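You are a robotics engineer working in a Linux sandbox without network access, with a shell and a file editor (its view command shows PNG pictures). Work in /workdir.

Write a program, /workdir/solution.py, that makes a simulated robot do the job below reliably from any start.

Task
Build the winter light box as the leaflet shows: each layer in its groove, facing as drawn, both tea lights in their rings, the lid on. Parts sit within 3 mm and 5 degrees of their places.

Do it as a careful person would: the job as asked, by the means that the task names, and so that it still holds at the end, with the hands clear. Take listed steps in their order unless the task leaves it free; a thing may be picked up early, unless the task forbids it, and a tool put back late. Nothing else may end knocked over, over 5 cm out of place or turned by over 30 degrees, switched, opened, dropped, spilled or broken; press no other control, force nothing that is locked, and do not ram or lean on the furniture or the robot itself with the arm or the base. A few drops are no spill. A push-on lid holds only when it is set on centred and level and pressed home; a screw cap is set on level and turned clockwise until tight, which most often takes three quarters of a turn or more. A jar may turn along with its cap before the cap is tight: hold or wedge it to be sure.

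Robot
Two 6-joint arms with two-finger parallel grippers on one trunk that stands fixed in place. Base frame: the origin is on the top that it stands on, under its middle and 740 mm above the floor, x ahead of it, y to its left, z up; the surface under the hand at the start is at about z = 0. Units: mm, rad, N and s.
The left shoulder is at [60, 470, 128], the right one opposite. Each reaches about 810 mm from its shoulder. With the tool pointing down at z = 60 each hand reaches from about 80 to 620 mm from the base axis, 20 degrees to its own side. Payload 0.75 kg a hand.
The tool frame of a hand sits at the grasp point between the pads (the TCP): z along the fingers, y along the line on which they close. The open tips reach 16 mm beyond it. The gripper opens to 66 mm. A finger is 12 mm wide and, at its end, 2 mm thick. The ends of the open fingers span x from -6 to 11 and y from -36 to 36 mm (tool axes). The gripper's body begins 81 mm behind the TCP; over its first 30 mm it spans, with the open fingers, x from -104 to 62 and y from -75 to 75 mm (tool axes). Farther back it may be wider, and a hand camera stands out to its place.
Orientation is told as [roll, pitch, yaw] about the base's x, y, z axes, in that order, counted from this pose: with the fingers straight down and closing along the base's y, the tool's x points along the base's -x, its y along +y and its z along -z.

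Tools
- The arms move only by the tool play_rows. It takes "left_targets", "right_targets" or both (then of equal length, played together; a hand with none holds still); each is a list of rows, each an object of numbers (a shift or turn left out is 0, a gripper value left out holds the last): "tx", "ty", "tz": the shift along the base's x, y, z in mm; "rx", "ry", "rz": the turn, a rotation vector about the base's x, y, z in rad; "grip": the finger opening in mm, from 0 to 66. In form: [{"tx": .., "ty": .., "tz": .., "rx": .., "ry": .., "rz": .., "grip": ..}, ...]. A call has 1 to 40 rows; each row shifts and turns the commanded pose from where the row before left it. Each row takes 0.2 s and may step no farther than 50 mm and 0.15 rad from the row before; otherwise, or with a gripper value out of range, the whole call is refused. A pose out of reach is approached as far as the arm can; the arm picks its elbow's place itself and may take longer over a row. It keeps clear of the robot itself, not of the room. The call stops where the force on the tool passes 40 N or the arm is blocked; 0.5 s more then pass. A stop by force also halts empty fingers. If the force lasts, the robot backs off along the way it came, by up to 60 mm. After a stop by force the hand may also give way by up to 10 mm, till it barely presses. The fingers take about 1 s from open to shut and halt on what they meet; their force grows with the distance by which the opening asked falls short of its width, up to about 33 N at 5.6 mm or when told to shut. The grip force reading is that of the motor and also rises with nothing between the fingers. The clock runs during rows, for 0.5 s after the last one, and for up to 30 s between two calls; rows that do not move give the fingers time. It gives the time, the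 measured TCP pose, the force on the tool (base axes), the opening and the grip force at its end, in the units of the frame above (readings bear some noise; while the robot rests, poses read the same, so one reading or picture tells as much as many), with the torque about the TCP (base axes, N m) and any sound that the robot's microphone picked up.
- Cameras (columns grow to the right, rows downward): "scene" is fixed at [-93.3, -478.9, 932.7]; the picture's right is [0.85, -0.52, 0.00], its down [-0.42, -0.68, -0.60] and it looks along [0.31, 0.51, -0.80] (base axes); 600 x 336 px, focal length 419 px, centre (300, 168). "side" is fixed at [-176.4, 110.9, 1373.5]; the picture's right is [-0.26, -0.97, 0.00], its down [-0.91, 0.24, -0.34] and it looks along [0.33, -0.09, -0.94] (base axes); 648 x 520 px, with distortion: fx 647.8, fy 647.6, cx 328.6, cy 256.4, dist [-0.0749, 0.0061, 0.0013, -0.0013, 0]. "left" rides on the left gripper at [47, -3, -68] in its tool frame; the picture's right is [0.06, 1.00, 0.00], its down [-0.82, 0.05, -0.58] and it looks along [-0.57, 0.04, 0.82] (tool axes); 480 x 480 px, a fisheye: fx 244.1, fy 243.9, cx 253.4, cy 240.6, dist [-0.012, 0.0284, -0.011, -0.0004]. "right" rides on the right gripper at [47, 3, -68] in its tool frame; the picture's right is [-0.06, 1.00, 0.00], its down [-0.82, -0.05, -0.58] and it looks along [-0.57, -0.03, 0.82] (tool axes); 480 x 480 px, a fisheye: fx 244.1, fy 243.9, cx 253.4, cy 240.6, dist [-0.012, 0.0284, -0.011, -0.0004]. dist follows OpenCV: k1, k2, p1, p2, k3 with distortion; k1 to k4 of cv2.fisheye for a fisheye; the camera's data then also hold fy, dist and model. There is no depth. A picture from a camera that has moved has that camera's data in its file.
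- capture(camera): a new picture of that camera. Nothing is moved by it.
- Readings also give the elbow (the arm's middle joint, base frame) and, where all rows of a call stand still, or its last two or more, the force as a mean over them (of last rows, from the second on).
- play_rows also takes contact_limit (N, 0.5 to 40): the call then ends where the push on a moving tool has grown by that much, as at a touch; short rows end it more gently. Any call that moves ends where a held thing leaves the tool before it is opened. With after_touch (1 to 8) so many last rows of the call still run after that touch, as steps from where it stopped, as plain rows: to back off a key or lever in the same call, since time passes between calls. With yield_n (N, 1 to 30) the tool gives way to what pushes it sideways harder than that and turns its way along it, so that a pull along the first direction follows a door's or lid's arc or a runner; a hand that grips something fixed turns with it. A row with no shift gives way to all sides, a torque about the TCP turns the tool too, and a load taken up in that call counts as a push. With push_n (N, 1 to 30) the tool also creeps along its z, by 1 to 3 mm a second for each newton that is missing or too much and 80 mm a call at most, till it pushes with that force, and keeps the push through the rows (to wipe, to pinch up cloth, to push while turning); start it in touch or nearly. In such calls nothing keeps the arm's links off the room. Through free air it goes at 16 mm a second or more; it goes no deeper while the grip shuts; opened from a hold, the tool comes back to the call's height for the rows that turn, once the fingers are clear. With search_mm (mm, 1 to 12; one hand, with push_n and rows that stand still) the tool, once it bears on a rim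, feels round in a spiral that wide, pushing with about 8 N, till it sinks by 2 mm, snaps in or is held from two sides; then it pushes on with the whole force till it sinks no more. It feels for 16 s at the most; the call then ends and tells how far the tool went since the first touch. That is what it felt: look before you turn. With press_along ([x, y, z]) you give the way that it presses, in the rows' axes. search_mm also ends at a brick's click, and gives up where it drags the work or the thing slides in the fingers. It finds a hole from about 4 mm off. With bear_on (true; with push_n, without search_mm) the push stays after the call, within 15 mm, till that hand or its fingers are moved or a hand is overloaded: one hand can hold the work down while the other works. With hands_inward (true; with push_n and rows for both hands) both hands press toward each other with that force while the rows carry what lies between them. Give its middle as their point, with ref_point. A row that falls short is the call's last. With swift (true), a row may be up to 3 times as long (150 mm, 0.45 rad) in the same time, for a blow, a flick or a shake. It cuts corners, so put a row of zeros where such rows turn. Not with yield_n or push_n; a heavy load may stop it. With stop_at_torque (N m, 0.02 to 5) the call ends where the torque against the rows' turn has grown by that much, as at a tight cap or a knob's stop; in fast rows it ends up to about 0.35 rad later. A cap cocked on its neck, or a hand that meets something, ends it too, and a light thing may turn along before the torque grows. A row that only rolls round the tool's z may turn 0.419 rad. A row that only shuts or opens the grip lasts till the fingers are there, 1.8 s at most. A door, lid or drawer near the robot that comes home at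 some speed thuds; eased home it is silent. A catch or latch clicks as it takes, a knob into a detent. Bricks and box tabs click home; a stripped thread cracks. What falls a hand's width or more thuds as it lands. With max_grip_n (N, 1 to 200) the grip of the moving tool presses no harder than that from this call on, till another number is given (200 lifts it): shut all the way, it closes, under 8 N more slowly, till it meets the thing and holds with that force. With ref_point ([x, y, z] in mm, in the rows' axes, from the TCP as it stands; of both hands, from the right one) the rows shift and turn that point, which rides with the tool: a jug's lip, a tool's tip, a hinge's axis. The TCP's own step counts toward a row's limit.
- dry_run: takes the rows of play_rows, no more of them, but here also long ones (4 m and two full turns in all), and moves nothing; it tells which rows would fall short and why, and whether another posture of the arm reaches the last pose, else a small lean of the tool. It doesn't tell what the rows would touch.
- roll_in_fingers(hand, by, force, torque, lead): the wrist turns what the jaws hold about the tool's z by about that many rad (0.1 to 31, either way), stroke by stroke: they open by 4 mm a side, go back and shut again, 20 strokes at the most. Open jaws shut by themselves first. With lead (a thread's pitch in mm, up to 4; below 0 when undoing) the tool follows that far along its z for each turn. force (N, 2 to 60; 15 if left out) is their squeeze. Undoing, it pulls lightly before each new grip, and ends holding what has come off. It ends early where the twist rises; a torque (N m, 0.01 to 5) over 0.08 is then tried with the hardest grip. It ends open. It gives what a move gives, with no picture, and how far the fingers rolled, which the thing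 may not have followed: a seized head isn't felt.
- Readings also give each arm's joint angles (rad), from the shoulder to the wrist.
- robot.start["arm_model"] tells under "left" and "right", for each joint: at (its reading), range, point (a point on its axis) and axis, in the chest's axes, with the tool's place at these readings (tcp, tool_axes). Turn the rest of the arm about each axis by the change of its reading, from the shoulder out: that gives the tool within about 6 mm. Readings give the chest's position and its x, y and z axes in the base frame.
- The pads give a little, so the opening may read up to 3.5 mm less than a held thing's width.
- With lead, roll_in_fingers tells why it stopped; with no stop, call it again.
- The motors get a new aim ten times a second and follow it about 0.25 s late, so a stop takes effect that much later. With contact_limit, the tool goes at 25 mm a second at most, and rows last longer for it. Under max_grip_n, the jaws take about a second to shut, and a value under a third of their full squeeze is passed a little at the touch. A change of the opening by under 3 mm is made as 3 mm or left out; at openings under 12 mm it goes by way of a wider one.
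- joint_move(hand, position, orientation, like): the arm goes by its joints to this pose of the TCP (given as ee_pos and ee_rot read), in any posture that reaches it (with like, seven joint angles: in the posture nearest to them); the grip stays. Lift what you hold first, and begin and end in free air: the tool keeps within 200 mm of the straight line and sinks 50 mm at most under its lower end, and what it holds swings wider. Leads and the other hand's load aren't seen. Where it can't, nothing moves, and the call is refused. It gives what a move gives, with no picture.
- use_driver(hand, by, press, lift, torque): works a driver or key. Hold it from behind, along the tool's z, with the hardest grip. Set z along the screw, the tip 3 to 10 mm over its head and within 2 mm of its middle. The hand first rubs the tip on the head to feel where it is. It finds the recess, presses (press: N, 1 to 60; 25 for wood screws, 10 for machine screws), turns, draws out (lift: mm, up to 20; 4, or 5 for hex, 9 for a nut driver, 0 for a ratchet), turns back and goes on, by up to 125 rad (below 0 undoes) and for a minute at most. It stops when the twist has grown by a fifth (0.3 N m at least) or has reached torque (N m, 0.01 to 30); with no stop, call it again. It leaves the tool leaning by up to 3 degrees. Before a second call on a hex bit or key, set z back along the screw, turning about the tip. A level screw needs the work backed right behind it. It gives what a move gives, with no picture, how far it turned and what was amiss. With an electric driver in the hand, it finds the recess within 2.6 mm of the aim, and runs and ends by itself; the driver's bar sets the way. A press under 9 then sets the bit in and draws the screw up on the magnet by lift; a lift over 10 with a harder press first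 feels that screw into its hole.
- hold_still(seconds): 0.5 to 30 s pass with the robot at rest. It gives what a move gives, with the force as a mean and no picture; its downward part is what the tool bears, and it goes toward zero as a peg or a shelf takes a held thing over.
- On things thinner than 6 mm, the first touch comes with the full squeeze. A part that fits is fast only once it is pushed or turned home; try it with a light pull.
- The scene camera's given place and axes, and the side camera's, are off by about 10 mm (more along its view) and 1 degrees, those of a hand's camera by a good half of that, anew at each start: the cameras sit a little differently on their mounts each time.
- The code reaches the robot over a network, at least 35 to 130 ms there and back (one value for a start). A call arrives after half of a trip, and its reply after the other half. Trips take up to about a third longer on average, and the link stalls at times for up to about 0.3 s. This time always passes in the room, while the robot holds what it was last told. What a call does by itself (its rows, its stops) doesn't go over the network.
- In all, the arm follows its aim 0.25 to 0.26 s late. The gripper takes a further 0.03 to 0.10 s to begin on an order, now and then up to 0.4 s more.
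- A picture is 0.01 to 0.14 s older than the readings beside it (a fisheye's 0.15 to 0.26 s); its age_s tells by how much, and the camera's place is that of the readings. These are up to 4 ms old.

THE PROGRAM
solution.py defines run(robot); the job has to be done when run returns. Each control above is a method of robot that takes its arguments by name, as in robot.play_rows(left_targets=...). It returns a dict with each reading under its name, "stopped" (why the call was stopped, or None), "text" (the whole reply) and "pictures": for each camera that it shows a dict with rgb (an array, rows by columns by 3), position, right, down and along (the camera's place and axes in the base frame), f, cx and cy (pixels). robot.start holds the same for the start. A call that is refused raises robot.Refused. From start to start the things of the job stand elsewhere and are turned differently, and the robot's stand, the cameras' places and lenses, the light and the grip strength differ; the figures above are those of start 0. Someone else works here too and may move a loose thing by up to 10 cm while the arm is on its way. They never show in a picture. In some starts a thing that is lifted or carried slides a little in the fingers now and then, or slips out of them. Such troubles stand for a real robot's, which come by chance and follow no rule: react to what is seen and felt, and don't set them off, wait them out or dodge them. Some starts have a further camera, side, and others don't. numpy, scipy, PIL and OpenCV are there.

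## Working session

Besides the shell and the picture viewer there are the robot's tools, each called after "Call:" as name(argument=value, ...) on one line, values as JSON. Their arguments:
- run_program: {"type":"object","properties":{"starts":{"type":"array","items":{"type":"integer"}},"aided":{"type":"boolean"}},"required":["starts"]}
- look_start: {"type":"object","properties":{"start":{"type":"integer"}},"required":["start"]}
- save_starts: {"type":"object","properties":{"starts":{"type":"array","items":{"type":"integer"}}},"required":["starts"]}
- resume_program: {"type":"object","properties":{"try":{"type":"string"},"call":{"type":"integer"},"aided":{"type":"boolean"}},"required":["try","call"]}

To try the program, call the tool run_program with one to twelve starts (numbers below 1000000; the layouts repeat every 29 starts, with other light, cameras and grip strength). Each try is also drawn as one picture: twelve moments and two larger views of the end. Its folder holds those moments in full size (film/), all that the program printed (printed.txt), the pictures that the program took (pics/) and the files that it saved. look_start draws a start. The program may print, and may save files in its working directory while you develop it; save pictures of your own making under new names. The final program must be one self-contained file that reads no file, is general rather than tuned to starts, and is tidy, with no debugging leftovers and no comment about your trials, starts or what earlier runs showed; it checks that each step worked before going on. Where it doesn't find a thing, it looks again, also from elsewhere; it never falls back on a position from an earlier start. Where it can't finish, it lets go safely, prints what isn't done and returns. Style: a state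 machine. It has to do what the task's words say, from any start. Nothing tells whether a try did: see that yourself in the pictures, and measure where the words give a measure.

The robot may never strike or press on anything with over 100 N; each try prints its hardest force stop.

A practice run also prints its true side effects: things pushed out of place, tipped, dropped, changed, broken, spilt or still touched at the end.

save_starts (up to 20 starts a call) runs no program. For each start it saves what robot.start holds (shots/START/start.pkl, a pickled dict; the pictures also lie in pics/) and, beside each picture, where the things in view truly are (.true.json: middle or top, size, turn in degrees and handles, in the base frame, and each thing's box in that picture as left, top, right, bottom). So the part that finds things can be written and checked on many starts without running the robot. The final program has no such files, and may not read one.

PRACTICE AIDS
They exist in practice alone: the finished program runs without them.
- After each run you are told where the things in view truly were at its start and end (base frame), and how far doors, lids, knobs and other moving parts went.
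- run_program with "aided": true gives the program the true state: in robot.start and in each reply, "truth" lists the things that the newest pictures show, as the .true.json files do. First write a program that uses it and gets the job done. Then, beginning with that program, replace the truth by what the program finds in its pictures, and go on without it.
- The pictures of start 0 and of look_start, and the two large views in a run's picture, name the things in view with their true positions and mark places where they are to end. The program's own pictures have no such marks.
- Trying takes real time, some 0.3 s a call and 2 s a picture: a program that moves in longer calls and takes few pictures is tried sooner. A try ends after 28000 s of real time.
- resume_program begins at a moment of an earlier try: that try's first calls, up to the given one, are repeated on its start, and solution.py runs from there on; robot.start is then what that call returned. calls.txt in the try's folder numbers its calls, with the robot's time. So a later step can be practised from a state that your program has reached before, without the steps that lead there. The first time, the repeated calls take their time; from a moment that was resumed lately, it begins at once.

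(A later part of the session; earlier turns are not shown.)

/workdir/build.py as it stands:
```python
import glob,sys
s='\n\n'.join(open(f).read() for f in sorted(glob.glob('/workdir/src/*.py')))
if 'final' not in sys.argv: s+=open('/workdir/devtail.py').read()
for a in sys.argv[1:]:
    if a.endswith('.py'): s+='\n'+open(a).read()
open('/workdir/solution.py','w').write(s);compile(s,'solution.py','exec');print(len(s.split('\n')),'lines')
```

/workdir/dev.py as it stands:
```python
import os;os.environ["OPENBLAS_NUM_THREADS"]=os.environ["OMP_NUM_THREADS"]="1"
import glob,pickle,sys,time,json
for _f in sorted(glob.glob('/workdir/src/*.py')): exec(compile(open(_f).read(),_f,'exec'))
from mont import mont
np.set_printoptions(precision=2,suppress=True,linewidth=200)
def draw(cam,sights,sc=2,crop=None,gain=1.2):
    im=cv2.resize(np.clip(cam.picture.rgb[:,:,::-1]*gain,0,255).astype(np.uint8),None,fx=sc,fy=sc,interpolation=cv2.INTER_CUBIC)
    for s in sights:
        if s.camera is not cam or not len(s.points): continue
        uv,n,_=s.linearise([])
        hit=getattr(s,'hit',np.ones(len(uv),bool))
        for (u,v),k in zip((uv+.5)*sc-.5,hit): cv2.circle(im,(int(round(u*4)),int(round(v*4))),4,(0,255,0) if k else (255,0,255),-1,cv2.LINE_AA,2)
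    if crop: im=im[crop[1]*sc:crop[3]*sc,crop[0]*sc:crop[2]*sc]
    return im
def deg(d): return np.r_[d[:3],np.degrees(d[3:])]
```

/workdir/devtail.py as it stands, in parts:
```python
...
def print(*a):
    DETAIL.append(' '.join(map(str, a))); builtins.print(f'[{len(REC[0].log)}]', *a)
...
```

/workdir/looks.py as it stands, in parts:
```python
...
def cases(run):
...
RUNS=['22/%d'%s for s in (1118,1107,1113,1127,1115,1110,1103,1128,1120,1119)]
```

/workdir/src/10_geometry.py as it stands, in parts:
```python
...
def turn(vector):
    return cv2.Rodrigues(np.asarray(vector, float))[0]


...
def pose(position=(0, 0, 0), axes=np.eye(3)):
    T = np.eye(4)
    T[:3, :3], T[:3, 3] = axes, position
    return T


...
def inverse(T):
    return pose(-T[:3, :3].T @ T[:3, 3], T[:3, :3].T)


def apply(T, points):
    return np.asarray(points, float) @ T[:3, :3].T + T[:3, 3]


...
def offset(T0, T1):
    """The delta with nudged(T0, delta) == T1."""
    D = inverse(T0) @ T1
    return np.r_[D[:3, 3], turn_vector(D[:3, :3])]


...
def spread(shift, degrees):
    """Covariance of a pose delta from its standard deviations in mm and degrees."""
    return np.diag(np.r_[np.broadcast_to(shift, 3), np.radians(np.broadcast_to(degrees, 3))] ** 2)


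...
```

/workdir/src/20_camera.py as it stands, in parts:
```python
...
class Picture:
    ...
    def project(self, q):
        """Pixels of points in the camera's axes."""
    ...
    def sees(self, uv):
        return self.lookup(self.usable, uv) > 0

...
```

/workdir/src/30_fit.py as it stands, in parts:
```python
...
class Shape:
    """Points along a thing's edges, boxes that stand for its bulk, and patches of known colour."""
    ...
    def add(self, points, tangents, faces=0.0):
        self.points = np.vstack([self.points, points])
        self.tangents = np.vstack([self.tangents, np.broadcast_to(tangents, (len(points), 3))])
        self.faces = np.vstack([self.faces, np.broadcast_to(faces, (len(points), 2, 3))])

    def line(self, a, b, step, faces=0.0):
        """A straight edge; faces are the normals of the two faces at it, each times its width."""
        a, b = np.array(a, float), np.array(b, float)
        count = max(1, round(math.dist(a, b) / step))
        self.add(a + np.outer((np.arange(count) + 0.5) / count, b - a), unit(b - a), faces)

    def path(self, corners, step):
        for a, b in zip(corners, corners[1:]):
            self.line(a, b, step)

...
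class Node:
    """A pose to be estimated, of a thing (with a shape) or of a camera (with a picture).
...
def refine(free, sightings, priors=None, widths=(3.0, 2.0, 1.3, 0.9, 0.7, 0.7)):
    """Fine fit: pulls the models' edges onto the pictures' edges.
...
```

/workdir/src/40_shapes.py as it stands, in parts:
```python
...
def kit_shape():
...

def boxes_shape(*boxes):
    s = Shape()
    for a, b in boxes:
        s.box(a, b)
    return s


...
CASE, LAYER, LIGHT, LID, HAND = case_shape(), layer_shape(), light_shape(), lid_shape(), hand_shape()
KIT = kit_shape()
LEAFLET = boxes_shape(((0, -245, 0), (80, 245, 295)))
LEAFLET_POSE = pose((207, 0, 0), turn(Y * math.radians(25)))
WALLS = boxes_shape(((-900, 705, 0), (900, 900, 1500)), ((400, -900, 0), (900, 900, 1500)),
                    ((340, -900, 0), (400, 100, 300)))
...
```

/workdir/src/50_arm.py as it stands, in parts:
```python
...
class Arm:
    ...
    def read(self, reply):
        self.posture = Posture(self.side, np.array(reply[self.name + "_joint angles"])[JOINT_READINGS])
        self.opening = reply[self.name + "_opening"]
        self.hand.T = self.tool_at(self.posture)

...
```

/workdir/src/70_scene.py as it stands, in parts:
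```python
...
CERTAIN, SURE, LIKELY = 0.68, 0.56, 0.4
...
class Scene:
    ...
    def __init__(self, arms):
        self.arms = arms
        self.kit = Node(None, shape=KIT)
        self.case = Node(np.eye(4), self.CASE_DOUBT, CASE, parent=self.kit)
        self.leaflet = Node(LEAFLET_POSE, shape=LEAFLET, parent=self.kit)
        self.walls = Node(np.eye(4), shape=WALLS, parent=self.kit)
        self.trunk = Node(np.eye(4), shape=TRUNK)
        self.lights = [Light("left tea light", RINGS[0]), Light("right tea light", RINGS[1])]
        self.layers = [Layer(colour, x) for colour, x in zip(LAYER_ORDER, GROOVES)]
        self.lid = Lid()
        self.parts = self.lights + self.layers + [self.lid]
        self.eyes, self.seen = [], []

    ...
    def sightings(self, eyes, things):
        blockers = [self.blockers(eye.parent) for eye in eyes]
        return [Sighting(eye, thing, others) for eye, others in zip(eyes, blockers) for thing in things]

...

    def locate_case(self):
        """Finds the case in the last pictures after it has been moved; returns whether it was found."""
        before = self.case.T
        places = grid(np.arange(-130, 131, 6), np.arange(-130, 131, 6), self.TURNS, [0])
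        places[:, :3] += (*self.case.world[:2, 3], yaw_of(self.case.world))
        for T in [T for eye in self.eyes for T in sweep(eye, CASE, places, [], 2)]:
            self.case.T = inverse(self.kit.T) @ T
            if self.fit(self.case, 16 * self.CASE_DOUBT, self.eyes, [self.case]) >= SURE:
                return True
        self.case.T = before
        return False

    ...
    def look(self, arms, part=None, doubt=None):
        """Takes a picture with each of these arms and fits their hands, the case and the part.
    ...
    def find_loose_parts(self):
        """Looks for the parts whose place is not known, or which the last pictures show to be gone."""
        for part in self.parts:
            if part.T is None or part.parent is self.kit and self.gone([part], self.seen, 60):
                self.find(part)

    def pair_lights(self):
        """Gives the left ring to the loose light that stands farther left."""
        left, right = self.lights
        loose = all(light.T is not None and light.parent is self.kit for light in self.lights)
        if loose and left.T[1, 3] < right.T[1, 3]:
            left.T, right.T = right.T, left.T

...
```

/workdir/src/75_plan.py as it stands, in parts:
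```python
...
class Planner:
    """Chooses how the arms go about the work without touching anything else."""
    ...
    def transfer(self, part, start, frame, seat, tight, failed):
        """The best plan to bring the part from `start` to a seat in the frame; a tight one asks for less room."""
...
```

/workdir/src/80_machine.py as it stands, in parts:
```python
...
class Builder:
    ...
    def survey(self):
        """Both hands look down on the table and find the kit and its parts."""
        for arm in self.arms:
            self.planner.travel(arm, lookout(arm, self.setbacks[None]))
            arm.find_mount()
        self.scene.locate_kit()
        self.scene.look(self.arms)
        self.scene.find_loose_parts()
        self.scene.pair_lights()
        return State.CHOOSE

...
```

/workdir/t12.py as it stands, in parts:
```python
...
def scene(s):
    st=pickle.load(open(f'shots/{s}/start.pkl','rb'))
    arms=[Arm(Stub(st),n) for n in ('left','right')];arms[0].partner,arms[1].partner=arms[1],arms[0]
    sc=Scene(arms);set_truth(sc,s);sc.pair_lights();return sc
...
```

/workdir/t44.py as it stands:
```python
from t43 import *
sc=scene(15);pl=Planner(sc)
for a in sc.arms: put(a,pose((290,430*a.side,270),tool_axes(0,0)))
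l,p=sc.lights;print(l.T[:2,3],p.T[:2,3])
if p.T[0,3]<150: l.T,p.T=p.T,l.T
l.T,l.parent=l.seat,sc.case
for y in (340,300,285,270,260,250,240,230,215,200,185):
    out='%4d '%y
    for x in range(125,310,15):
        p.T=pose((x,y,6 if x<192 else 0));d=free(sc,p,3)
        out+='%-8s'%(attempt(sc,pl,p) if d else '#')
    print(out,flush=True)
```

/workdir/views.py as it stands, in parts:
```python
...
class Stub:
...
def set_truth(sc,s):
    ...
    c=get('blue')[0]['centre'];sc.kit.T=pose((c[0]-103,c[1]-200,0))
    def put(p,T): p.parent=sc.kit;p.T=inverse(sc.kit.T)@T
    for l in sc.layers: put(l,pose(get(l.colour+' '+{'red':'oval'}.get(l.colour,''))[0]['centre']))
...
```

```bash
cd /workdir && python - <<'EOF'
def sub(p,a,b):
    s=open('src/'+p).read();assert s.count(a)==1,(p,a,s.count(a));open('src/'+p,'w').write(s.replace(a,b))
sub('40_shapes.py','''def boxes_shape(*boxes):''','''def leaflet_outline():
    s = Shape()
    s.path([(0, y, z) for y, z in ((-210, 0), (210, 0), (210, 292), (-210, 292), (-210, 0))], 6)
    return s


def boxes_shape(*boxes):''')
sub('40_shapes.py','''KIT = kit_shape()
LEAFLET = boxes_shape(((0, -245, 0), (80, 245, 295)))
LEAFLET_POSE = pose((207, 0, 0), turn(Y * math.radians(25)))
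''','''KIT, LEAFLET_OUTLINE = kit_shape(), leaflet_outline()
LEAFLET, LEAFLET_RANGE = (boxes_shape(((-front, -side, 0), (180, side, 298))) for front, side in ((4, 213), (8, 245)))
LEAFLET_POSE = pose((215, 0, 0), turn(Y * math.radians(25)))
''')
sub('70_scene.py','''Node(LEAFLET_POSE, shape=LEAFLET, parent=self.kit)''','''Node(LEAFLET_POSE, shape=LEAFLET_RANGE, parent=self.kit)''')
sub('70_scene.py','''    def locate_case(self):''','''    def locate_leaflet(self):
        """Finds the leaflet in the last pictures; while it is not found, its whole range is kept clear of."""
        outline = Node(LEAFLET_POSE, shape=LEAFLET_OUTLINE, parent=self.kit)
        if self.fit(outline, spread((5, 20, 3), (0.4, 0.4, 1)), self.eyes, [outline]) >= SURE:
            self.leaflet.T, self.leaflet.shape = outline.T, LEAFLET

    def locate_case(self):''')
sub('80_machine.py','''        self.scene.look(self.arms)
        self.scene.find_loose_parts()
        self.scene.pair_lights()''','''        self.scene.look(self.arms)
        self.scene.locate_leaflet()
        self.scene.find_loose_parts()
        self.scene.pair_lights()''')
EOF
cat > t47.py <<'EOF'
from looks import *
ims=[]
for run in RUNS+['23/%d'%s for s in (290,296,297,299,302,304)]:
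  for c,setup in cases(run):
    sc,arms,part,doubt=setup();sc.look(arms,part,doubt)
    f=sc.fit;got=[]
    def fit(n,*a): r=f(n,*a);got.append((r,n));return r
    sc.fit=fit;sc.locate_leaflet();r,n=got[0]
    print(run,int(run[3:])%29,'%.2f'%r,deg(offset(LEAFLET_POSE,n.T)).round(1),apply(n.T,[[0,210,0],[0,210,292],[0,-210,0]]).round().tolist())
    if run in('22/1107','23/299'):
        S=sc.sightings(sc.eyes,[n]);refine([n],S,[n.T],(0.7,));ims+=[draw(e,S,2,gain=1.3) for e in sc.eyes]
    break
cv2.imwrite('/tmp/w.png',cv2.resize(np.vstack([np.hstack(ims[:2]),np.hstack(ims[2:])]),None,fx=.75,fy=.75,interpolation=cv2.INTER_AREA))
EOF
python t47.py
```

```text
22/1118 16 0.80 [ 5.  -1.1  0.8 -0.1  0.3 -0.1] [[220.0, 209.0, -2.0], [345.0, 209.0, 262.0], [220.0, -211.0, -1.0]]
22/1107 5 0.67 [-2.7 -3.1  0.8 -0.2  0.  -0.1] [[213.0, 207.0, 1.0], [337.0, 208.0, 266.0], [213.0, -213.0, 3.0]]
22/1113 11 0.85 [ 1.4  9.2 -0.7 -0.5  0.1  0.6] [[213.0, 219.0, -2.0], [337.0, 222.0, 263.0], [219.0, -201.0, -1.0]]
22/1127 25 0.83 [ 5.4 -0.8  2.7 -0.2  0.2  0.8] [[218.0, 209.0, 1.0], [342.0, 210.0, 265.0], [224.0, -211.0, -0.0]]
22/1115 13 0.92 [ 5.1 -1.9  0.3 -0.4  0.2 -0.6] [[221.0, 208.0, -4.0], [345.0, 210.0, 260.0], [218.0, -212.0, 0.0]]
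22/1110 8 0.84 [ 5.4 -2.2  1.2 -0.7  0.2 -0.7] [[222.0, 208.0, -5.0], [346.0, 211.0, 260.0], [219.0, -212.0, 2.0]]
22/1103 1 0.72 [6.1 1.7 2.2 0.6 0.3 1. ] [[219.0, 212.0, 3.0], [344.0, 209.0, 267.0], [224.0, -208.0, -4.0]]
22/1128 26 0.80 [ 4.6 -1.9  0.4 -0.5  0.2 -1.1] [[222.0, 208.0, -5.0], [347.0, 210.0, 259.0], [216.0, -212.0, 2.0]]
22/1120 18 0.82 [ 5.2 -1.6  0.4 -0.3  0.1 -0.6] [[221.0, 208.0, -4.0], [345.0, 210.0, 261.0], [218.0, -212.0, 0.0]]
22/1119 17 0.82 [ 5.9 -2.1 -0.2 -0.2  0.3 -1.1] [[223.0, 208.0, -5.0], [348.0, 209.0, 259.0], [217.0, -212.0, -0.0]]
23/290 0 0.74 [ 7.2 -0.1 -0.9 -0.   0.4  0.5] [[220.0, 210.0, -3.0], [345.0, 210.0, 261.0], [223.0, -210.0, -5.0]]
23/296 6 0.85 [ 3.1 -0.7  3.4  0.1  0.   0. ] [[219.0, 209.0, 2.0], [343.0, 209.0, 267.0], [219.0, -211.0, 2.0]]
23/297 7 0.85 [3.9 0.1 0.7 0.2 0.1 0.1] [[219.0, 210.0, -0.0], [342.0, 209.0, 264.0], [219.0, -210.0, -2.0]]
23/299 9 0.74 [4.6 0.4 2.1 0.3 0.3 0.9] [[217.0, 210.0, 2.0], [342.0, 209.0, 266.0], [223.0, -210.0, -2.0]]
23/302 12 0.68 [ 4.9 -0.6 -1.   0.   0.5  0. ] [[219.0, 209.0, -3.0], [344.0, 209.0, 261.0], [219.0, -211.0, -3.0]]
23/304 14 0.60 [ 6.7 -0.9  1.  -0.   0.4 -0.2] [[222.0, 209.0, -2.0], [347.0, 209.0, 261.0], [221.0, -211.0, -1.0]]
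```

View /tmp/w.png

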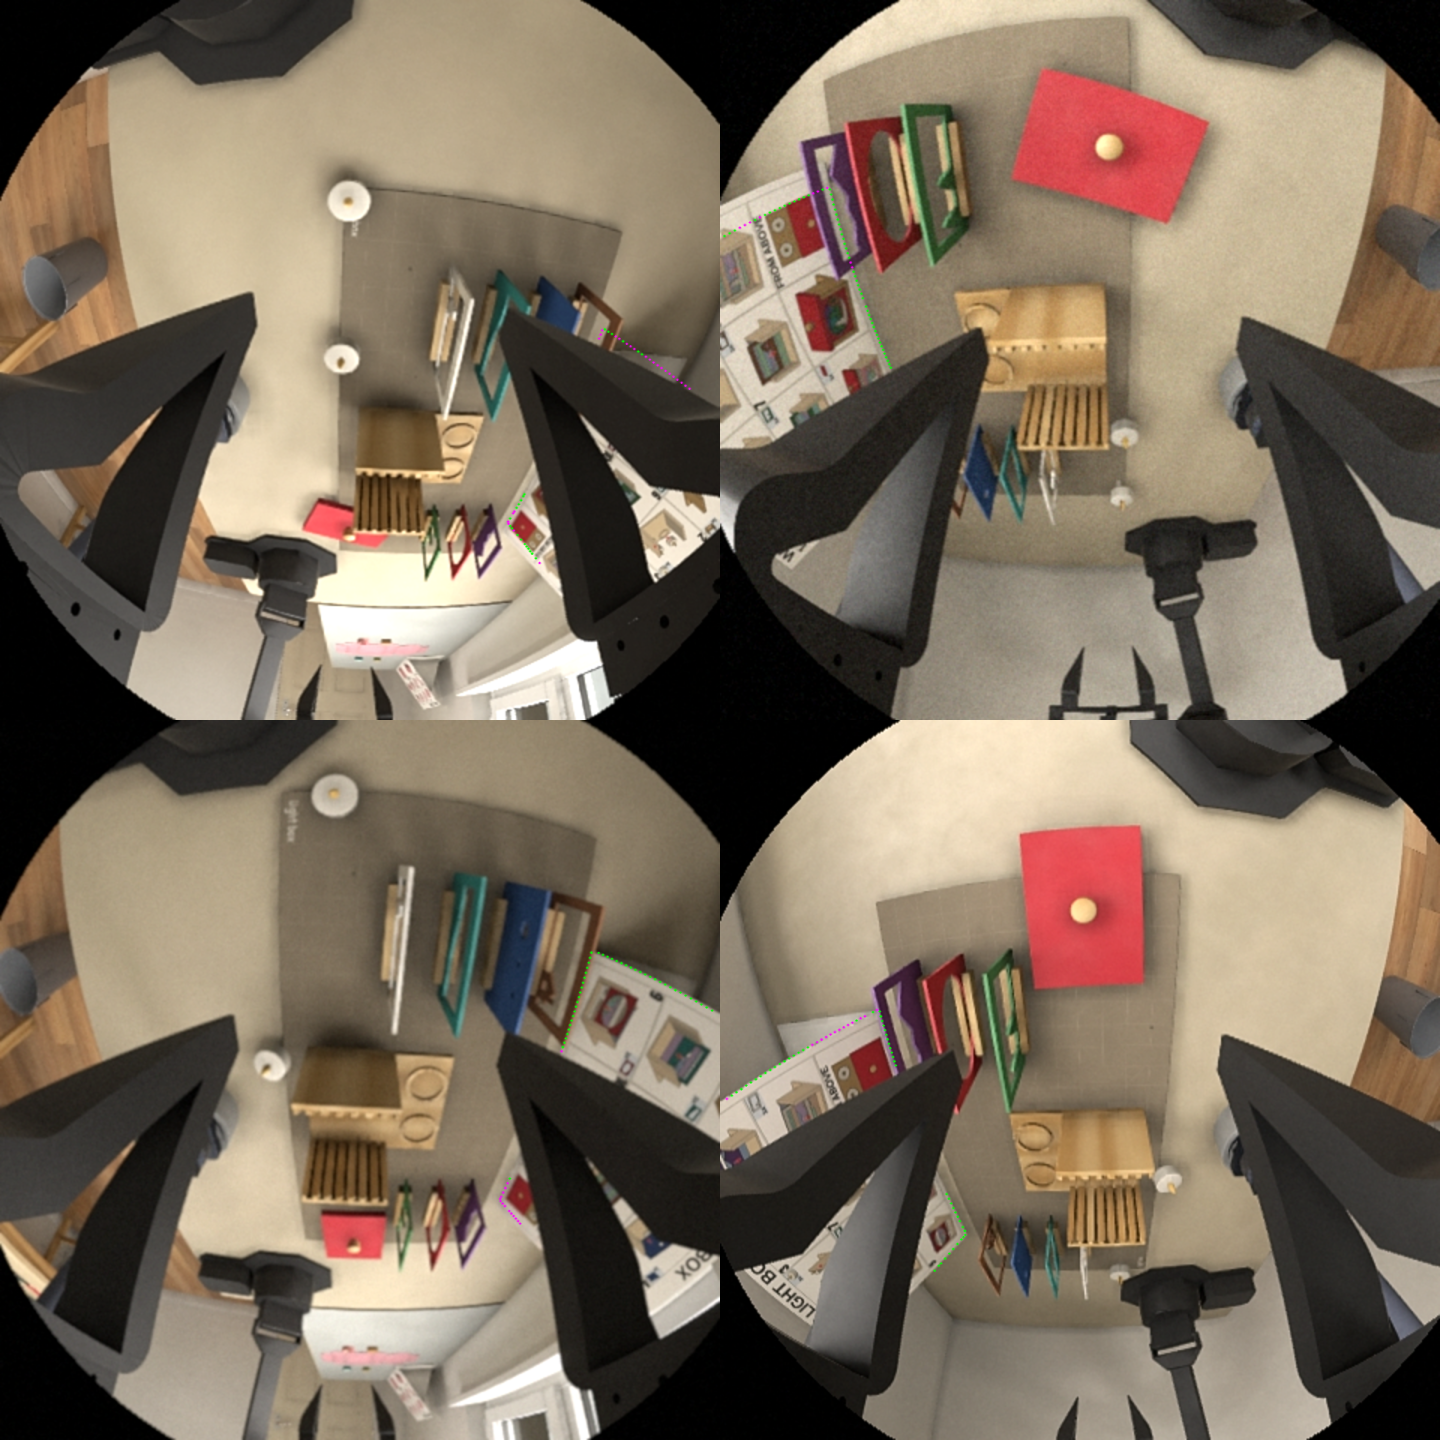

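```bash
cd /workdir && python - <<'EOF'
def sub(p,a,b):
    s=open('src/'+p).read();assert s.count(a)==1,(p,a,s.count(a));open('src/'+p,'w').write(s.replace(a,b))
sub('40_shapes.py','''for front, side in ((4, 213), (8, 245)))
LEAFLET_POSE = pose((215, 0, 0)''','''for front, side in ((7, 213), (12, 245)))
LEAFLET_POSE = pose((219, 0, 0)''')
sub('70_scene.py','''        outline = Node(LEAFLET_POSE, shape=LEAFLET_OUTLINE, parent=self.kit)
        if self.fit(outline, spread((5, 20, 3), (0.4, 0.4, 1)), self.eyes, [outline]) >= SURE:
            self.leaflet.T, self.leaflet.shape = outline.T, LEAFLET
''','''        best = CERTAIN
        for y in range(-30, 31, 10):
            outline = Node(pose(y * Y) @ LEAFLET_POSE, shape=LEAFLET_OUTLINE, parent=self.kit)
            share = self.fit(outline, spread((4, 4, 2), (0.3, 0.3, 0.7)), self.eyes, [outline])
            if share > best:
                best, self.leaflet.T, self.leaflet.shape = share, outline.T, LEAFLET
''')
EOF
cat > t47.py <<'EOF'
from looks import *
for run in RUNS+['23/%d'%s for s in (290,296,297,299,302,304)]:
  for c,setup in cases(run):
    sc,arms,part,doubt=setup();sc.look(arms,part,doubt)
    f=sc.fit;got=[]
    def fit(n,*a): r=f(n,*a);got.append((r,n));return r
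    sc.fit=fit;t0=time.process_time();sc.locate_leaflet();n=sc.leaflet
    print(run,int(run[3:])%29,n.shape is LEAFLET,deg(offset(LEAFLET_POSE,n.T)).round(1),' '.join('%.0f:%.2f'%(m.T[1,3],r) for r,m in got),'%.1fs'%(time.process_time()-t0))
    break
EOF
python t47.py; awk 'length>120 {print FILENAME":"FNR": "$0}' src/*.py
```

```text
22/1118 16 True [ 2.  -1.8 -1.3 -0.3  0.1 -0.4] -24:0.52 -2:0.81 -1:0.79 -1:0.79 -1:0.79 -0:0.80 14:0.75 0.1s
22/1107 5 True [ -3.9 -31.5  -1.8  -0.    0.   -0.1] -32:0.84 -20:0.81 -3:0.65 -3:0.65 6:0.57 15:0.54 23:0.53 0.1s
22/1113 11 True [-2.1  8.8 -2.1 -0.5  0.1  0.5] -20:0.64 -7:0.44 9:0.85 9:0.83 9:0.81 10:0.76 21:0.64 0.1s
22/1127 25 True [ 2.1 -1.2  0.9 -0.3  0.1  0.6] -15:0.62 -2:0.83 -1:0.85 -1:0.84 -1:0.82 -0:0.83 12:0.71 0.1s
22/1115 13 True [ 1.7 -1.6 -1.3 -0.3  0.1 -0.4] -13:0.60 -2:0.89 -2:0.89 -2:0.90 -1:0.85 7:0.75 11:0.67 0.1s
22/1110 8 True [ 1.7 -1.6 -0.1 -0.5  0.1 -0.5] -12:0.70 -10:0.71 -7:0.75 -2:0.77 -1:0.75 8:0.69 11:0.70 0.1s
22/1103 1 False [0. 0. 0. 0. 0. 0.] -6:0.62 -6:0.67 1:0.64 1:0.67 2:0.66 10:0.62 13:0.62 0.2s
22/1128 26 True [ 1.  -1.7 -1.2 -0.3  0.1 -1. ] -9:0.67 -2:0.64 -2:0.80 -1:0.79 -1:0.76 8:0.65 11:0.65 0.1s
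22/1120 18 True [ 1.5 -1.6 -1.  -0.2  0.1 -0.6] -14:0.67 -9:0.72 -2:0.79 -1:0.77 -1:0.75 8:0.78 29:0.62 0.1s
22/1119 17 True [ 1.6 -1.4 -1.5 -0.1  0.2 -0.7] -12:0.52 -2:0.76 -2:0.78 -2:0.78 -1:0.79 7:0.65 7:0.63 0.2s
23/290 0 True [ 2.8  0.3 -1.9  0.1  0.3  0.7] -10:0.59 -7:0.59 -0:0.70 0:0.70 0:0.72 8:0.60 12:0.65 0.2s
23/296 6 True [ 2.8  8.2  0.6  0.1  0.  -0.1] -15:0.51 -13:0.65 -1:0.83 -1:0.82 8:0.85 11:0.84 29:0.69 0.1s
23/297 7 True [ 0.5 -0.  -0.9  0.1  0.   0.1] -26:0.55 -0:0.80 -0:0.84 -0:0.85 0:0.84 7:0.79 15:0.65 0.1s
23/299 9 True [ 5.7 11.7 -2.3  0.1  0.1  0.5] -13:0.60 -0:0.72 0:0.72 0:0.73 0:0.74 12:0.75 13:0.72 0.2s
23/302 12 True [ 0.6 -0.5 -2.1  0.   0.3  0.2] -11:0.53 -2:0.70 -1:0.71 -0:0.70 -0:0.68 0:0.65 14:0.64 0.2s
23/304 14 False [0. 0. 0. 0. 0. 0.] -11:0.51 -2:0.61 -2:0.63 -1:0.60 -0:0.57 8:0.59 9:0.55 0.2s
```

```bash
cd /workdir && cat > t48.py <<'EOF'
from looks import *
ims=[]
for run in ('22/1115','23/297'):
  best=[]
  for i,(c,setup) in enumerate(cases(run)):
    if i>0 and (i%4 or i>60): continue
    sc,arms,part,doubt=setup()
    try: sc.look(arms,part,doubt)
    except Setback: continue
    v,u=np.indices((660,920));P=np.stack([0*u,230-u/2,315-v/2],-1).reshape(-1,3)
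    for e in sc.eyes:
        uv=e.picture.project(apply(inverse(e.world)@sc.kit.T@LEAFLET_POSE,P)).astype(np.float32).reshape(660,920,2)
        ok=e.picture.sees(uv);im=cv2.remap(e.picture.rgb,uv,None,cv2.INTER_CUBIC)*ok[...,None]
        best.append((ok.mean(),np.clip(im[:,:,::-1]*1.4,0,255).astype(np.uint8)))
  best.sort(key=lambda b:-b[0])
  for _,im in best[:2]:
    for y in range(-200,201,50): cv2.line(im,(2*(230-y),645),(2*(230-y),660),(0,0,255),1)
    for z in range(0,301,50): cv2.line(im,(0,2*(315-z)),(15,2*(315-z)),(0,0,255),1)
    ims.append(im)
cv2.imwrite('/tmp/w.png',np.vstack([np.hstack(ims[:2]),np.hstack(ims[2:])]))
EOF
python t48.py
```

```text
(no output)
```

View /tmp/w.png

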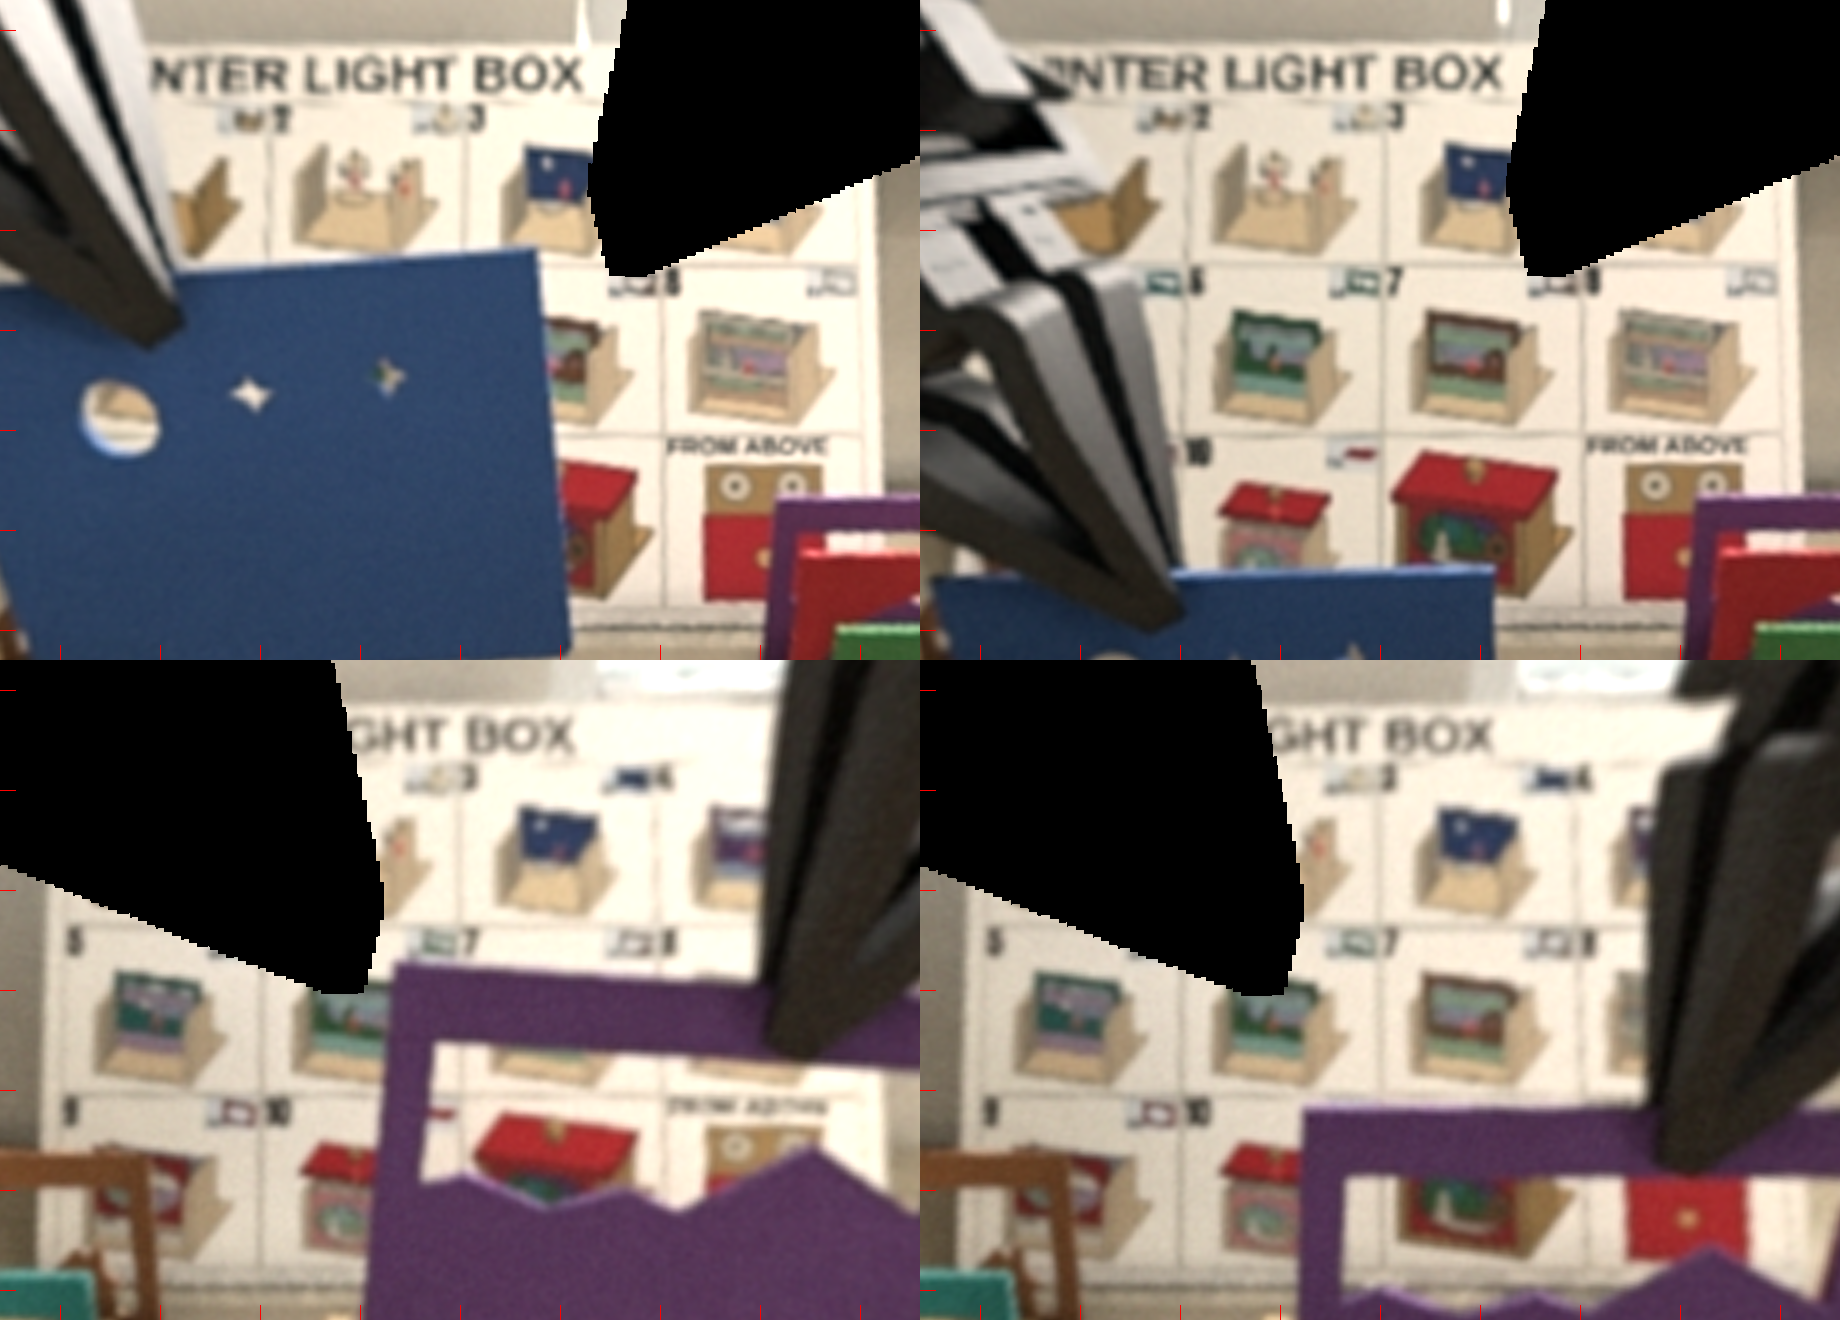

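```bash
cd /workdir && python - <<'EOF'
def sub(p,a,b):
    s=open(p).read();assert s.count(a)==1,(p,a,s.count(a));open(p,'w').write(s.replace(a,b))
sub('src/70_scene.py','''        best = CERTAIN
        for y in range(-30''','''        best = SURE
        for y in range(-30''')
sub('views.py',"    def put(p,T): p.parent","    sc.leaflet.shape=LEAFLET\n    def put(p,T): p.parent")
EOF
python t47.py | cut -c1-70; python build.py; (time python t44.py > /tmp/f0.txt & timeout 560 python t33.py 9 16 > /tmp/f1.txt; wait) 2>&1; cat /tmp/f0.txt /tmp/f1.txt
```

```text
22/1118 16 True [ 2.  -1.8 -1.3 -0.3  0.1 -0.4] -24:0.52 -2:0.81 -1:0.
22/1107 5 True [ -3.9 -31.5  -1.8  -0.    0.   -0.1] -32:0.84 -20:0.81
22/1113 11 True [-2.1  8.8 -2.1 -0.5  0.1  0.5] -20:0.64 -7:0.44 9:0.8
22/1127 25 True [ 2.1 -1.2  0.9 -0.3  0.1  0.6] -15:0.62 -2:0.83 -1:0.
22/1115 13 True [ 1.7 -1.6 -1.3 -0.3  0.1 -0.4] -13:0.60 -2:0.89 -2:0.
22/1110 8 True [ 1.7 -1.6 -0.1 -0.5  0.1 -0.5] -12:0.70 -10:0.71 -7:0.
22/1103 1 True [2.9 1.4 0.4 0.4 0.2 0.8] -6:0.62 -6:0.67 1:0.64 1:0.67
22/1128 26 True [ 1.  -1.7 -1.2 -0.3  0.1 -1. ] -9:0.67 -2:0.64 -2:0.8
22/1120 18 True [ 1.5 -1.6 -1.  -0.2  0.1 -0.6] -14:0.67 -9:0.72 -2:0.
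22/1119 17 True [ 1.6 -1.4 -1.5 -0.1  0.2 -0.7] -12:0.52 -2:0.76 -2:0.
23/290 0 True [ 2.8  0.3 -1.9  0.1  0.3  0.7] -10:0.59 -7:0.59 -0:0.70
23/296 6 True [ 2.8  8.2  0.6  0.1  0.  -0.1] -15:0.51 -13:0.65 -1:0.8
23/297 7 True [ 0.5 -0.  -0.9  0.1  0.   0.1] -26:0.55 -0:0.80 -0:0.84
23/299 9 True [ 5.7 11.7 -2.3  0.1  0.1  0.5] -13:0.60 -0:0.72 0:0.72 
23/302 12 True [ 0.6 -0.5 -2.1  0.   0.3  0.2] -11:0.53 -2:0.70 -1:0.7
23/304 14 True [ 2.8 -1.6  0.1 -0.1  0.2 -0.8] -11:0.51 -2:0.61 -2:0.6
1846 lines

real	1m24.711s
user	1m23.803s
sys	0m0.044s
[ 43. 303.] [205. 282.]
 340 .       .       .       .       .       .       .       .       .       .       .       .       .       
 300 .       .       .       .       .       .       .       .       .       .       .       .       .       
 285 .       .       .       .       .       .       .       .       .       .       .       .       .       
 270 NOROUTE #       #       #       .       .       .       .       .       .       .       .       .       
 260 #       #       #       #       .       .       .       .       .       .       .       R       R       
 250 #       #       #       #       .       .       .       .       .       R       R       T       T       
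 240 #       #       #       #       .       .       R       .       .       R       NOPLAN  NOPLAN  NOPLAN  
 230 #       #       #       #       .       .       #       #       #       #       #       #       #       
 215 #       #       #       #       T       #       #       #       #       #       #       #       #       
 200 #       #       #       #       NOPLAN  #       #       #       #       #       #       #       #       
 185 #       #       #       #       NOPLAN  #       #       #       #       #       #       #       #       
9 [225.  30.] [[167, 353], [104, 82], [206, -268]] wall 159 white layer le:l9 ri:r7 (nowatch) bl:l7 pu:r10 te:l10 gr:r10 br:l10 wh:l10 re:r10 li:r5 OK
10 [225. -20.] [[185, 300], [123, 169], [142, -220]] wall 100 left tea light le:l5 (nowatch) ri:l6 bl:l7 pu:r10 te:l10 gr:r10 br:l10 wh:l10 re:r10 li:r5 OK
11 [ 275. -120.] [[322, 192], [232, 183], [192, -297]] wall 28  le:l9R le:r5 ri:l9R ri:r5 (nowatch) bl:l7 pu:r11 te:l13 gr:r11 br:l12 wh:r11 re:r11 li:r5 OK
12 [175.  30.] [[82, 215], [61, 142], [88, -231]] wall 123 white layer le:l5 (nowatch) ri:l5 bl:l7 pu:r10 te:l10 gr:r10 br:l10 wh:l10 re:r13 li:r5 OK
13 [275. -70.] [[190, 188], [228, -191], [215, -342]] wall 77 left tea light le:r7R (nowatch) le:r6 ri:r6 (nowatch) bl:l7 pu:r11 te:l10 gr:r10 br:l10 wh:l10 re:r10 li:r5 OK
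14 [225. -20.] [[129, 213], [124, 110], [140, -263]] wall 122 lid le:l5 (nowatch) ri:l6 bl:l7 pu:r10 te:l10 gr:r10 br:l10 wh:l10 re:r10 li:r5 OK
15 [175. -20.] [[218, 283], [380, 262], [105, -269]] wall 103 white layer le:l7 ri:l7 bl:l7 pu:r10 te:l10 gr:r10 br:l10 wh:l10 re:r10 li:r5 OK
```

Call:
run_program(starts=[305,334,363])

```text
start 305: the program ran to its end; ended at 714 s after 460 calls; force stops 0; side effects: none; picture: runs/025_start305/film.png
truly, at the start (base frame, mm): red oval layer middle [278.0, -220.0, 52.0], turned -90.0 degrees; white snowman layer middle [178.0, 180.0, 52.0], turned -90.0 degrees; brown cottage layer middle [328.0, 180.0, 52.0], turned -90.0 degrees; green fir layer middle [228.0, -220.0, 52.0], turned -90.0 degrees; teal hill layer middle [228.0, 180.0, 52.0], turned -90.0 degrees; purple mountain layer middle [328.0, -220.0, 52.0], turned -90.0 degrees; blue sky layer middle [278.0, 180.0, 52.0], turned -90.0 degrees; battery tea light middle [218.0, 283.0, 25.0], turned 178.0 degrees; battery tea light middle [380.0, 262.0, 22.0], turned -91.0 degrees; red case lid middle [105.0, -269.0, 24.0], turned -116.0 degrees; grooved case middle [175.0, -20.0, 57.0], turned -90.0 degrees; beige project board middle [218.0, -20.0, 11.0], turned -90.0 degrees; light box leaflet middle [486.0, -20.0, 133.0], turned -90.0 degrees
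truly, at the end (base frame, mm): red oval layer middle [106.0, -27.0, 60.0], turned -89.0 degrees; white snowman layer middle [120.0, -26.0, 60.0], turned -89.0 degrees; brown cottage layer middle [133.0, -26.0, 60.0], turned -89.0 degrees; green fir layer middle [145.0, -25.0, 60.0], turned -89.0 degrees; teal hill layer middle [159.0, -25.0, 60.0], turned -89.0 degrees; purple mountain layer middle [171.0, -25.0, 60.0], turned -89.0 degrees; blue sky layer middle [184.0, -25.0, 60.0], turned -89.0 degrees; battery tea light middle [231.0, 11.0, 33.0], turned 87.0 degrees; battery tea light middle [231.0, -57.0, 33.0], turned -89.0 degrees; red case lid middle [146.0, -26.0, 115.0], turned -88.0 degrees; grooved case middle [177.0, -25.0, 57.0], turned -89.0 degrees; beige project board middle [218.0, -20.0, 11.0], turned -90.0 degrees; light box leaflet middle [486.0, -20.0, 133.0], turned -90.0 degrees
[460] The light box is built.
[460] cpu 94 t 714

start 334: the program ran to its end; ended at 712 s after 450 calls; force stops 0; side effects: none; picture: runs/025_start334/film.png
truly, at the start (base frame, mm): red oval layer middle [278.0, -220.0, 52.0], turned -90.0 degrees; white snowman layer middle [178.0, 180.0, 52.0], turned -90.0 degrees; brown cottage layer middle [328.0, 180.0, 52.0], turned -90.0 degrees; green fir layer middle [228.0, -220.0, 52.0], turned -90.0 degrees; teal hill layer middle [228.0, 180.0, 52.0], turned -90.0 degrees; purple mountain layer middle [328.0, -220.0, 52.0], turned -90.0 degrees; blue sky layer middle [278.0, 180.0, 52.0], turned -90.0 degrees; battery tea light middle [218.0, 283.0, 25.0], turned 178.0 degrees; battery tea light middle [380.0, 262.0, 22.0], turned -91.0 degrees; red case lid middle [105.0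, -269.0, 24.0], turned -116.0 degrees; light box leaflet middle [486.0, -20.0, 133.0], turned -90.0 degrees; beige project board middle [218.0, -20.0, 11.0], turned -90.0 degrees; grooved case middle [175.0, -20.0, 57.0], turned -90.0 degrees
truly, at the end (base frame, mm): red oval layer middle [104.0, -12.0, 60.0], turned -89.0 degrees; white snowman layer middle [117.0, -12.0, 60.0], turned -89.0 degrees; brown cottage layer middle [130.0, -12.0, 60.0], turned -89.0 degrees; green fir layer middle [143.0, -13.0, 60.0], turned -89.0 degrees; teal hill layer middle [156.0, -12.0, 60.0], turned -89.0 degrees; purple mountain layer middle [169.0, -13.0, 60.0], turned -89.0 degrees; blue sky layer middle [183.0, -12.0, 60.0], turned -89.0 degrees; battery tea light middle [228.0, 23.0, 33.0], turned -151.0 degrees; battery tea light middle [229.0, -46.0, 33.0], turned -89.0 degrees; red case lid middle [143.0, -12.0, 115.0], turned -89.0 degrees; grooved case middle [175.0, -12.0, 57.0], turned -89.0 degrees; beige project board middle [218.0, -20.0, 11.0], turned -90.0 degrees; light box leaflet middle [486.0, -20.0, 133.0], turned -90.0 degrees
[450] The light box is built.
[450] cpu 90 t 712

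start 363: the program ran to its end; ended at 718 s after 466 calls; force stops 0; side effects: none; picture: runs/025_start363/film.png
truly, at the start (base frame, mm): red oval layer middle [278.0, -220.0, 52.0], turned -90.0 degrees; white snowman layer middle [178.0, 180.0, 52.0], turned -90.0 degrees; brown cottage layer middle [328.0, 180.0, 52.0], turned -90.0 degrees; green fir layer middle [228.0, -220.0, 52.0], turned -90.0 degrees; teal hill layer middle [228.0, 180.0, 52.0], turned -90.0 degrees; purple mountain layer middle [328.0, -220.0, 52.0], turned -90.0 degrees; blue sky layer middle [278.0, 180.0, 52.0], turned -90.0 degrees; battery tea light middle [218.0, 283.0, 25.0], turned 178.0 degrees; battery tea light middle [380.0, 262.0, 22.0], turned -91.0 degrees; red case lid middle [105.0, -269.0, 24.0], turned -116.0 degrees; light box leaflet middle [486.0, -20.0, 133.0], turned -90.0 degrees; beige project board middle [218.0, -20.0, 11.0], turned -90.0 degrees; grooved case middle [175.0, -20.0, 57.0], turned -90.0 degrees
truly, at the end (base frame, mm): red oval layer middle [104.0, -22.0, 60.0], turned -90.0 degrees; white snowman layer middle [117.0, -21.0, 60.0], turned -90.0 degrees; brown cottage layer middle [129.0, -20.0, 60.0], turned -90.0 degrees; green fir layer middle [143.0, -21.0, 60.0], turned -90.0 degrees; teal hill layer middle [155.0, -21.0, 60.0], turned -90.0 degrees; purple mountain layer middle [168.0, -21.0, 60.0], turned -90.0 degrees; blue sky layer middle [182.0, -20.0, 60.0], turned -90.0 degrees; battery tea light middle [228.0, 14.0, 33.0], turned -151.0 degrees; battery tea light middle [228.0, -54.0, 33.0], turned -89.0 degrees; red case lid middle [143.0, -20.0, 115.0], turned -90.0 degrees; grooved case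 middle [175.0, -20.0, 57.0], turned -90.0 degrees; beige project board middle [218.0, -20.0, 11.0], turned -90.0 degrees; light box leaflet middle [486.0, -20.0, 133.0], turned -90.0 degrees
[466] The light box is built.
[466] cpu 93 t 718
```

```bash
cd /workdir && for s in 305 334 363; do echo == $s; grep -n "find\b.*tea" runs/025_start$s/detail.txt; awk '/== approach right tea/{f=1} /== carry right/{f=0} f' runs/025_start$s/detail.txt | cut -c1-170; done
```

```text
== 305
3:   find left tea light [211.2 282.1   7. ]
4:   find right tea light [370.1 262.5   3.8]
7:   find teal layer [221.5 179.   52. ]
== approach right tea light call 43 t=71.7 open [47.5, 66.0]
   look#49 | l 1.9,0.4 k0.88/140 c0.98/54 p0.96/113 | c -0.1 -2.4 -0.6 dp -1.9 1.1 -0.4 1.2 3.7 -0.0
   look#51 | l 1.4,0.3 k0.91/131 c0.40/12 p0.87/119 | c -0.2 -2.4 -0.6 dp -0.1 -0.0 0.3 0.3 -0.2 0.0
   plan left cost 7.1 seat [ 54. -34.  14.] tool z [-0.05 -0.2  -0.98] x [ 0.25  0.95 -0.21]
== grasp right tea light call 52 t=92.8 open [54.5, 66.0]
   look#55 | l 0.7,0.1 k0.77/133 c1.00/31 p0.90/91 | c -0.1 -2.7 -0.6 dp 0.1 -0.1 -0.0 0.0 -0.3 0.0
== 334
3:   find left tea light [211.1 281.3   6.6]
4:   find right tea light [369.8 262.2   3.2]
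7:   find teal layer [221.2 178.3  52. ]
== approach right tea light call 44 t=70.9 open [47.4, 66.0]
   look#51 | l 2.2,0.3 k0.83/148 c0.93/45 p0.95/109 | c -0.5 0.1 -0.2 dp -1.8 1.6 2.6 1.9 3.8 -0.0
   look#53 | l 0.9,0.2 k0.87/137 c0.32/9 p0.93/118 | c -0.4 0.0 -0.2 dp -0.3 -0.3 -1.6 0.4 0.3 0.0
   plan left cost 7.2 seat [ 54. -34.  14.] tool z [-0.05 -0.2  -0.98] x [ 0.24  0.95 -0.21]
== grasp right tea light call 55 t=94.9 open [54.4, 66.0]
   look#58 | l 0.6,0.2 k0.82/132 c0.00/0 p0.86/90 | c -0.4 0.0 -0.2 dp -0.1 -0.7 0.4 0.2 -0.1 -0.0
== 363
3:   find left tea light [211.3 282.2   6. ]
4:   find right tea light [370.4 263.4   3.8]
7:   find teal layer [221.9 179.1  52. ]
== approach right tea light call 47 t=73.9 open [47.5, 65.9]
   look#53 | l 0.6,0.2 k0.84/139 c0.88/68 p0.98/112 | c -0.5 0.5 -0.1 dp -2.0 0.0 -0.4 1.3 3.5 0.0
   look#55 | l 0.3,0.1 k0.86/127 c0.00/1 p0.87/121 | c -0.5 0.5 -0.1 dp -0.1 -0.0 0.4 0.1 0.1 0.0
   plan left cost 7.1 seat [ 54. -34.  14.] tool z [-0.05 -0.2  -0.98] x [ 0.24  0.95 -0.21]
== grasp right tea light call 56 t=95.4 open [54.4, 65.9]
   look#59 | l 1.0,0.3 k0.82/132 c0.92/37 p0.86/93 | c -0.3 0.5 0.0 dp 0.2 0.3 -0.2 0.1 -0.8 0.0
```

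```bash
cd /workdir && cat > exp4.py <<'EOF'
_plan = Planner.plan
_parked = set()
SPOTS = {"left tea light": (285, 268), "right tea light": (262, 252)}
def _plan_parking(self, part, failed):
    sc = self.scene
    if part in sc.lights and math.dist(part.T[:2, 3], SPOTS[part.name]) > 15 and part.name not in _parked:
        if part is sc.lights[0] and part.T[0, 3] < 150: part.T, sc.lights[1].T = sc.lights[1].T, part.T
        for tight in (False, True):
            p = self.transfer(part, part.world, sc.kit, pose((*SPOTS[part.name], 0.0)), tight, failed)
            if p.arm: print('parking', part.name, tight); return p
    _parked.add(part.name)
    if part is sc.layers[0]: raise SystemExit
    p = _plan(self, part, failed); print('plan', part.name, part.T[:3, 3].round(), p.opening, p.frame is sc.case)
    return p
Planner.plan = _plan_parking
_run0 = _run
def _run(r):
    try: _run0(r)
    except SystemExit: pass
EOF
python build.py exp4.py
```

```text
1866 lines
```

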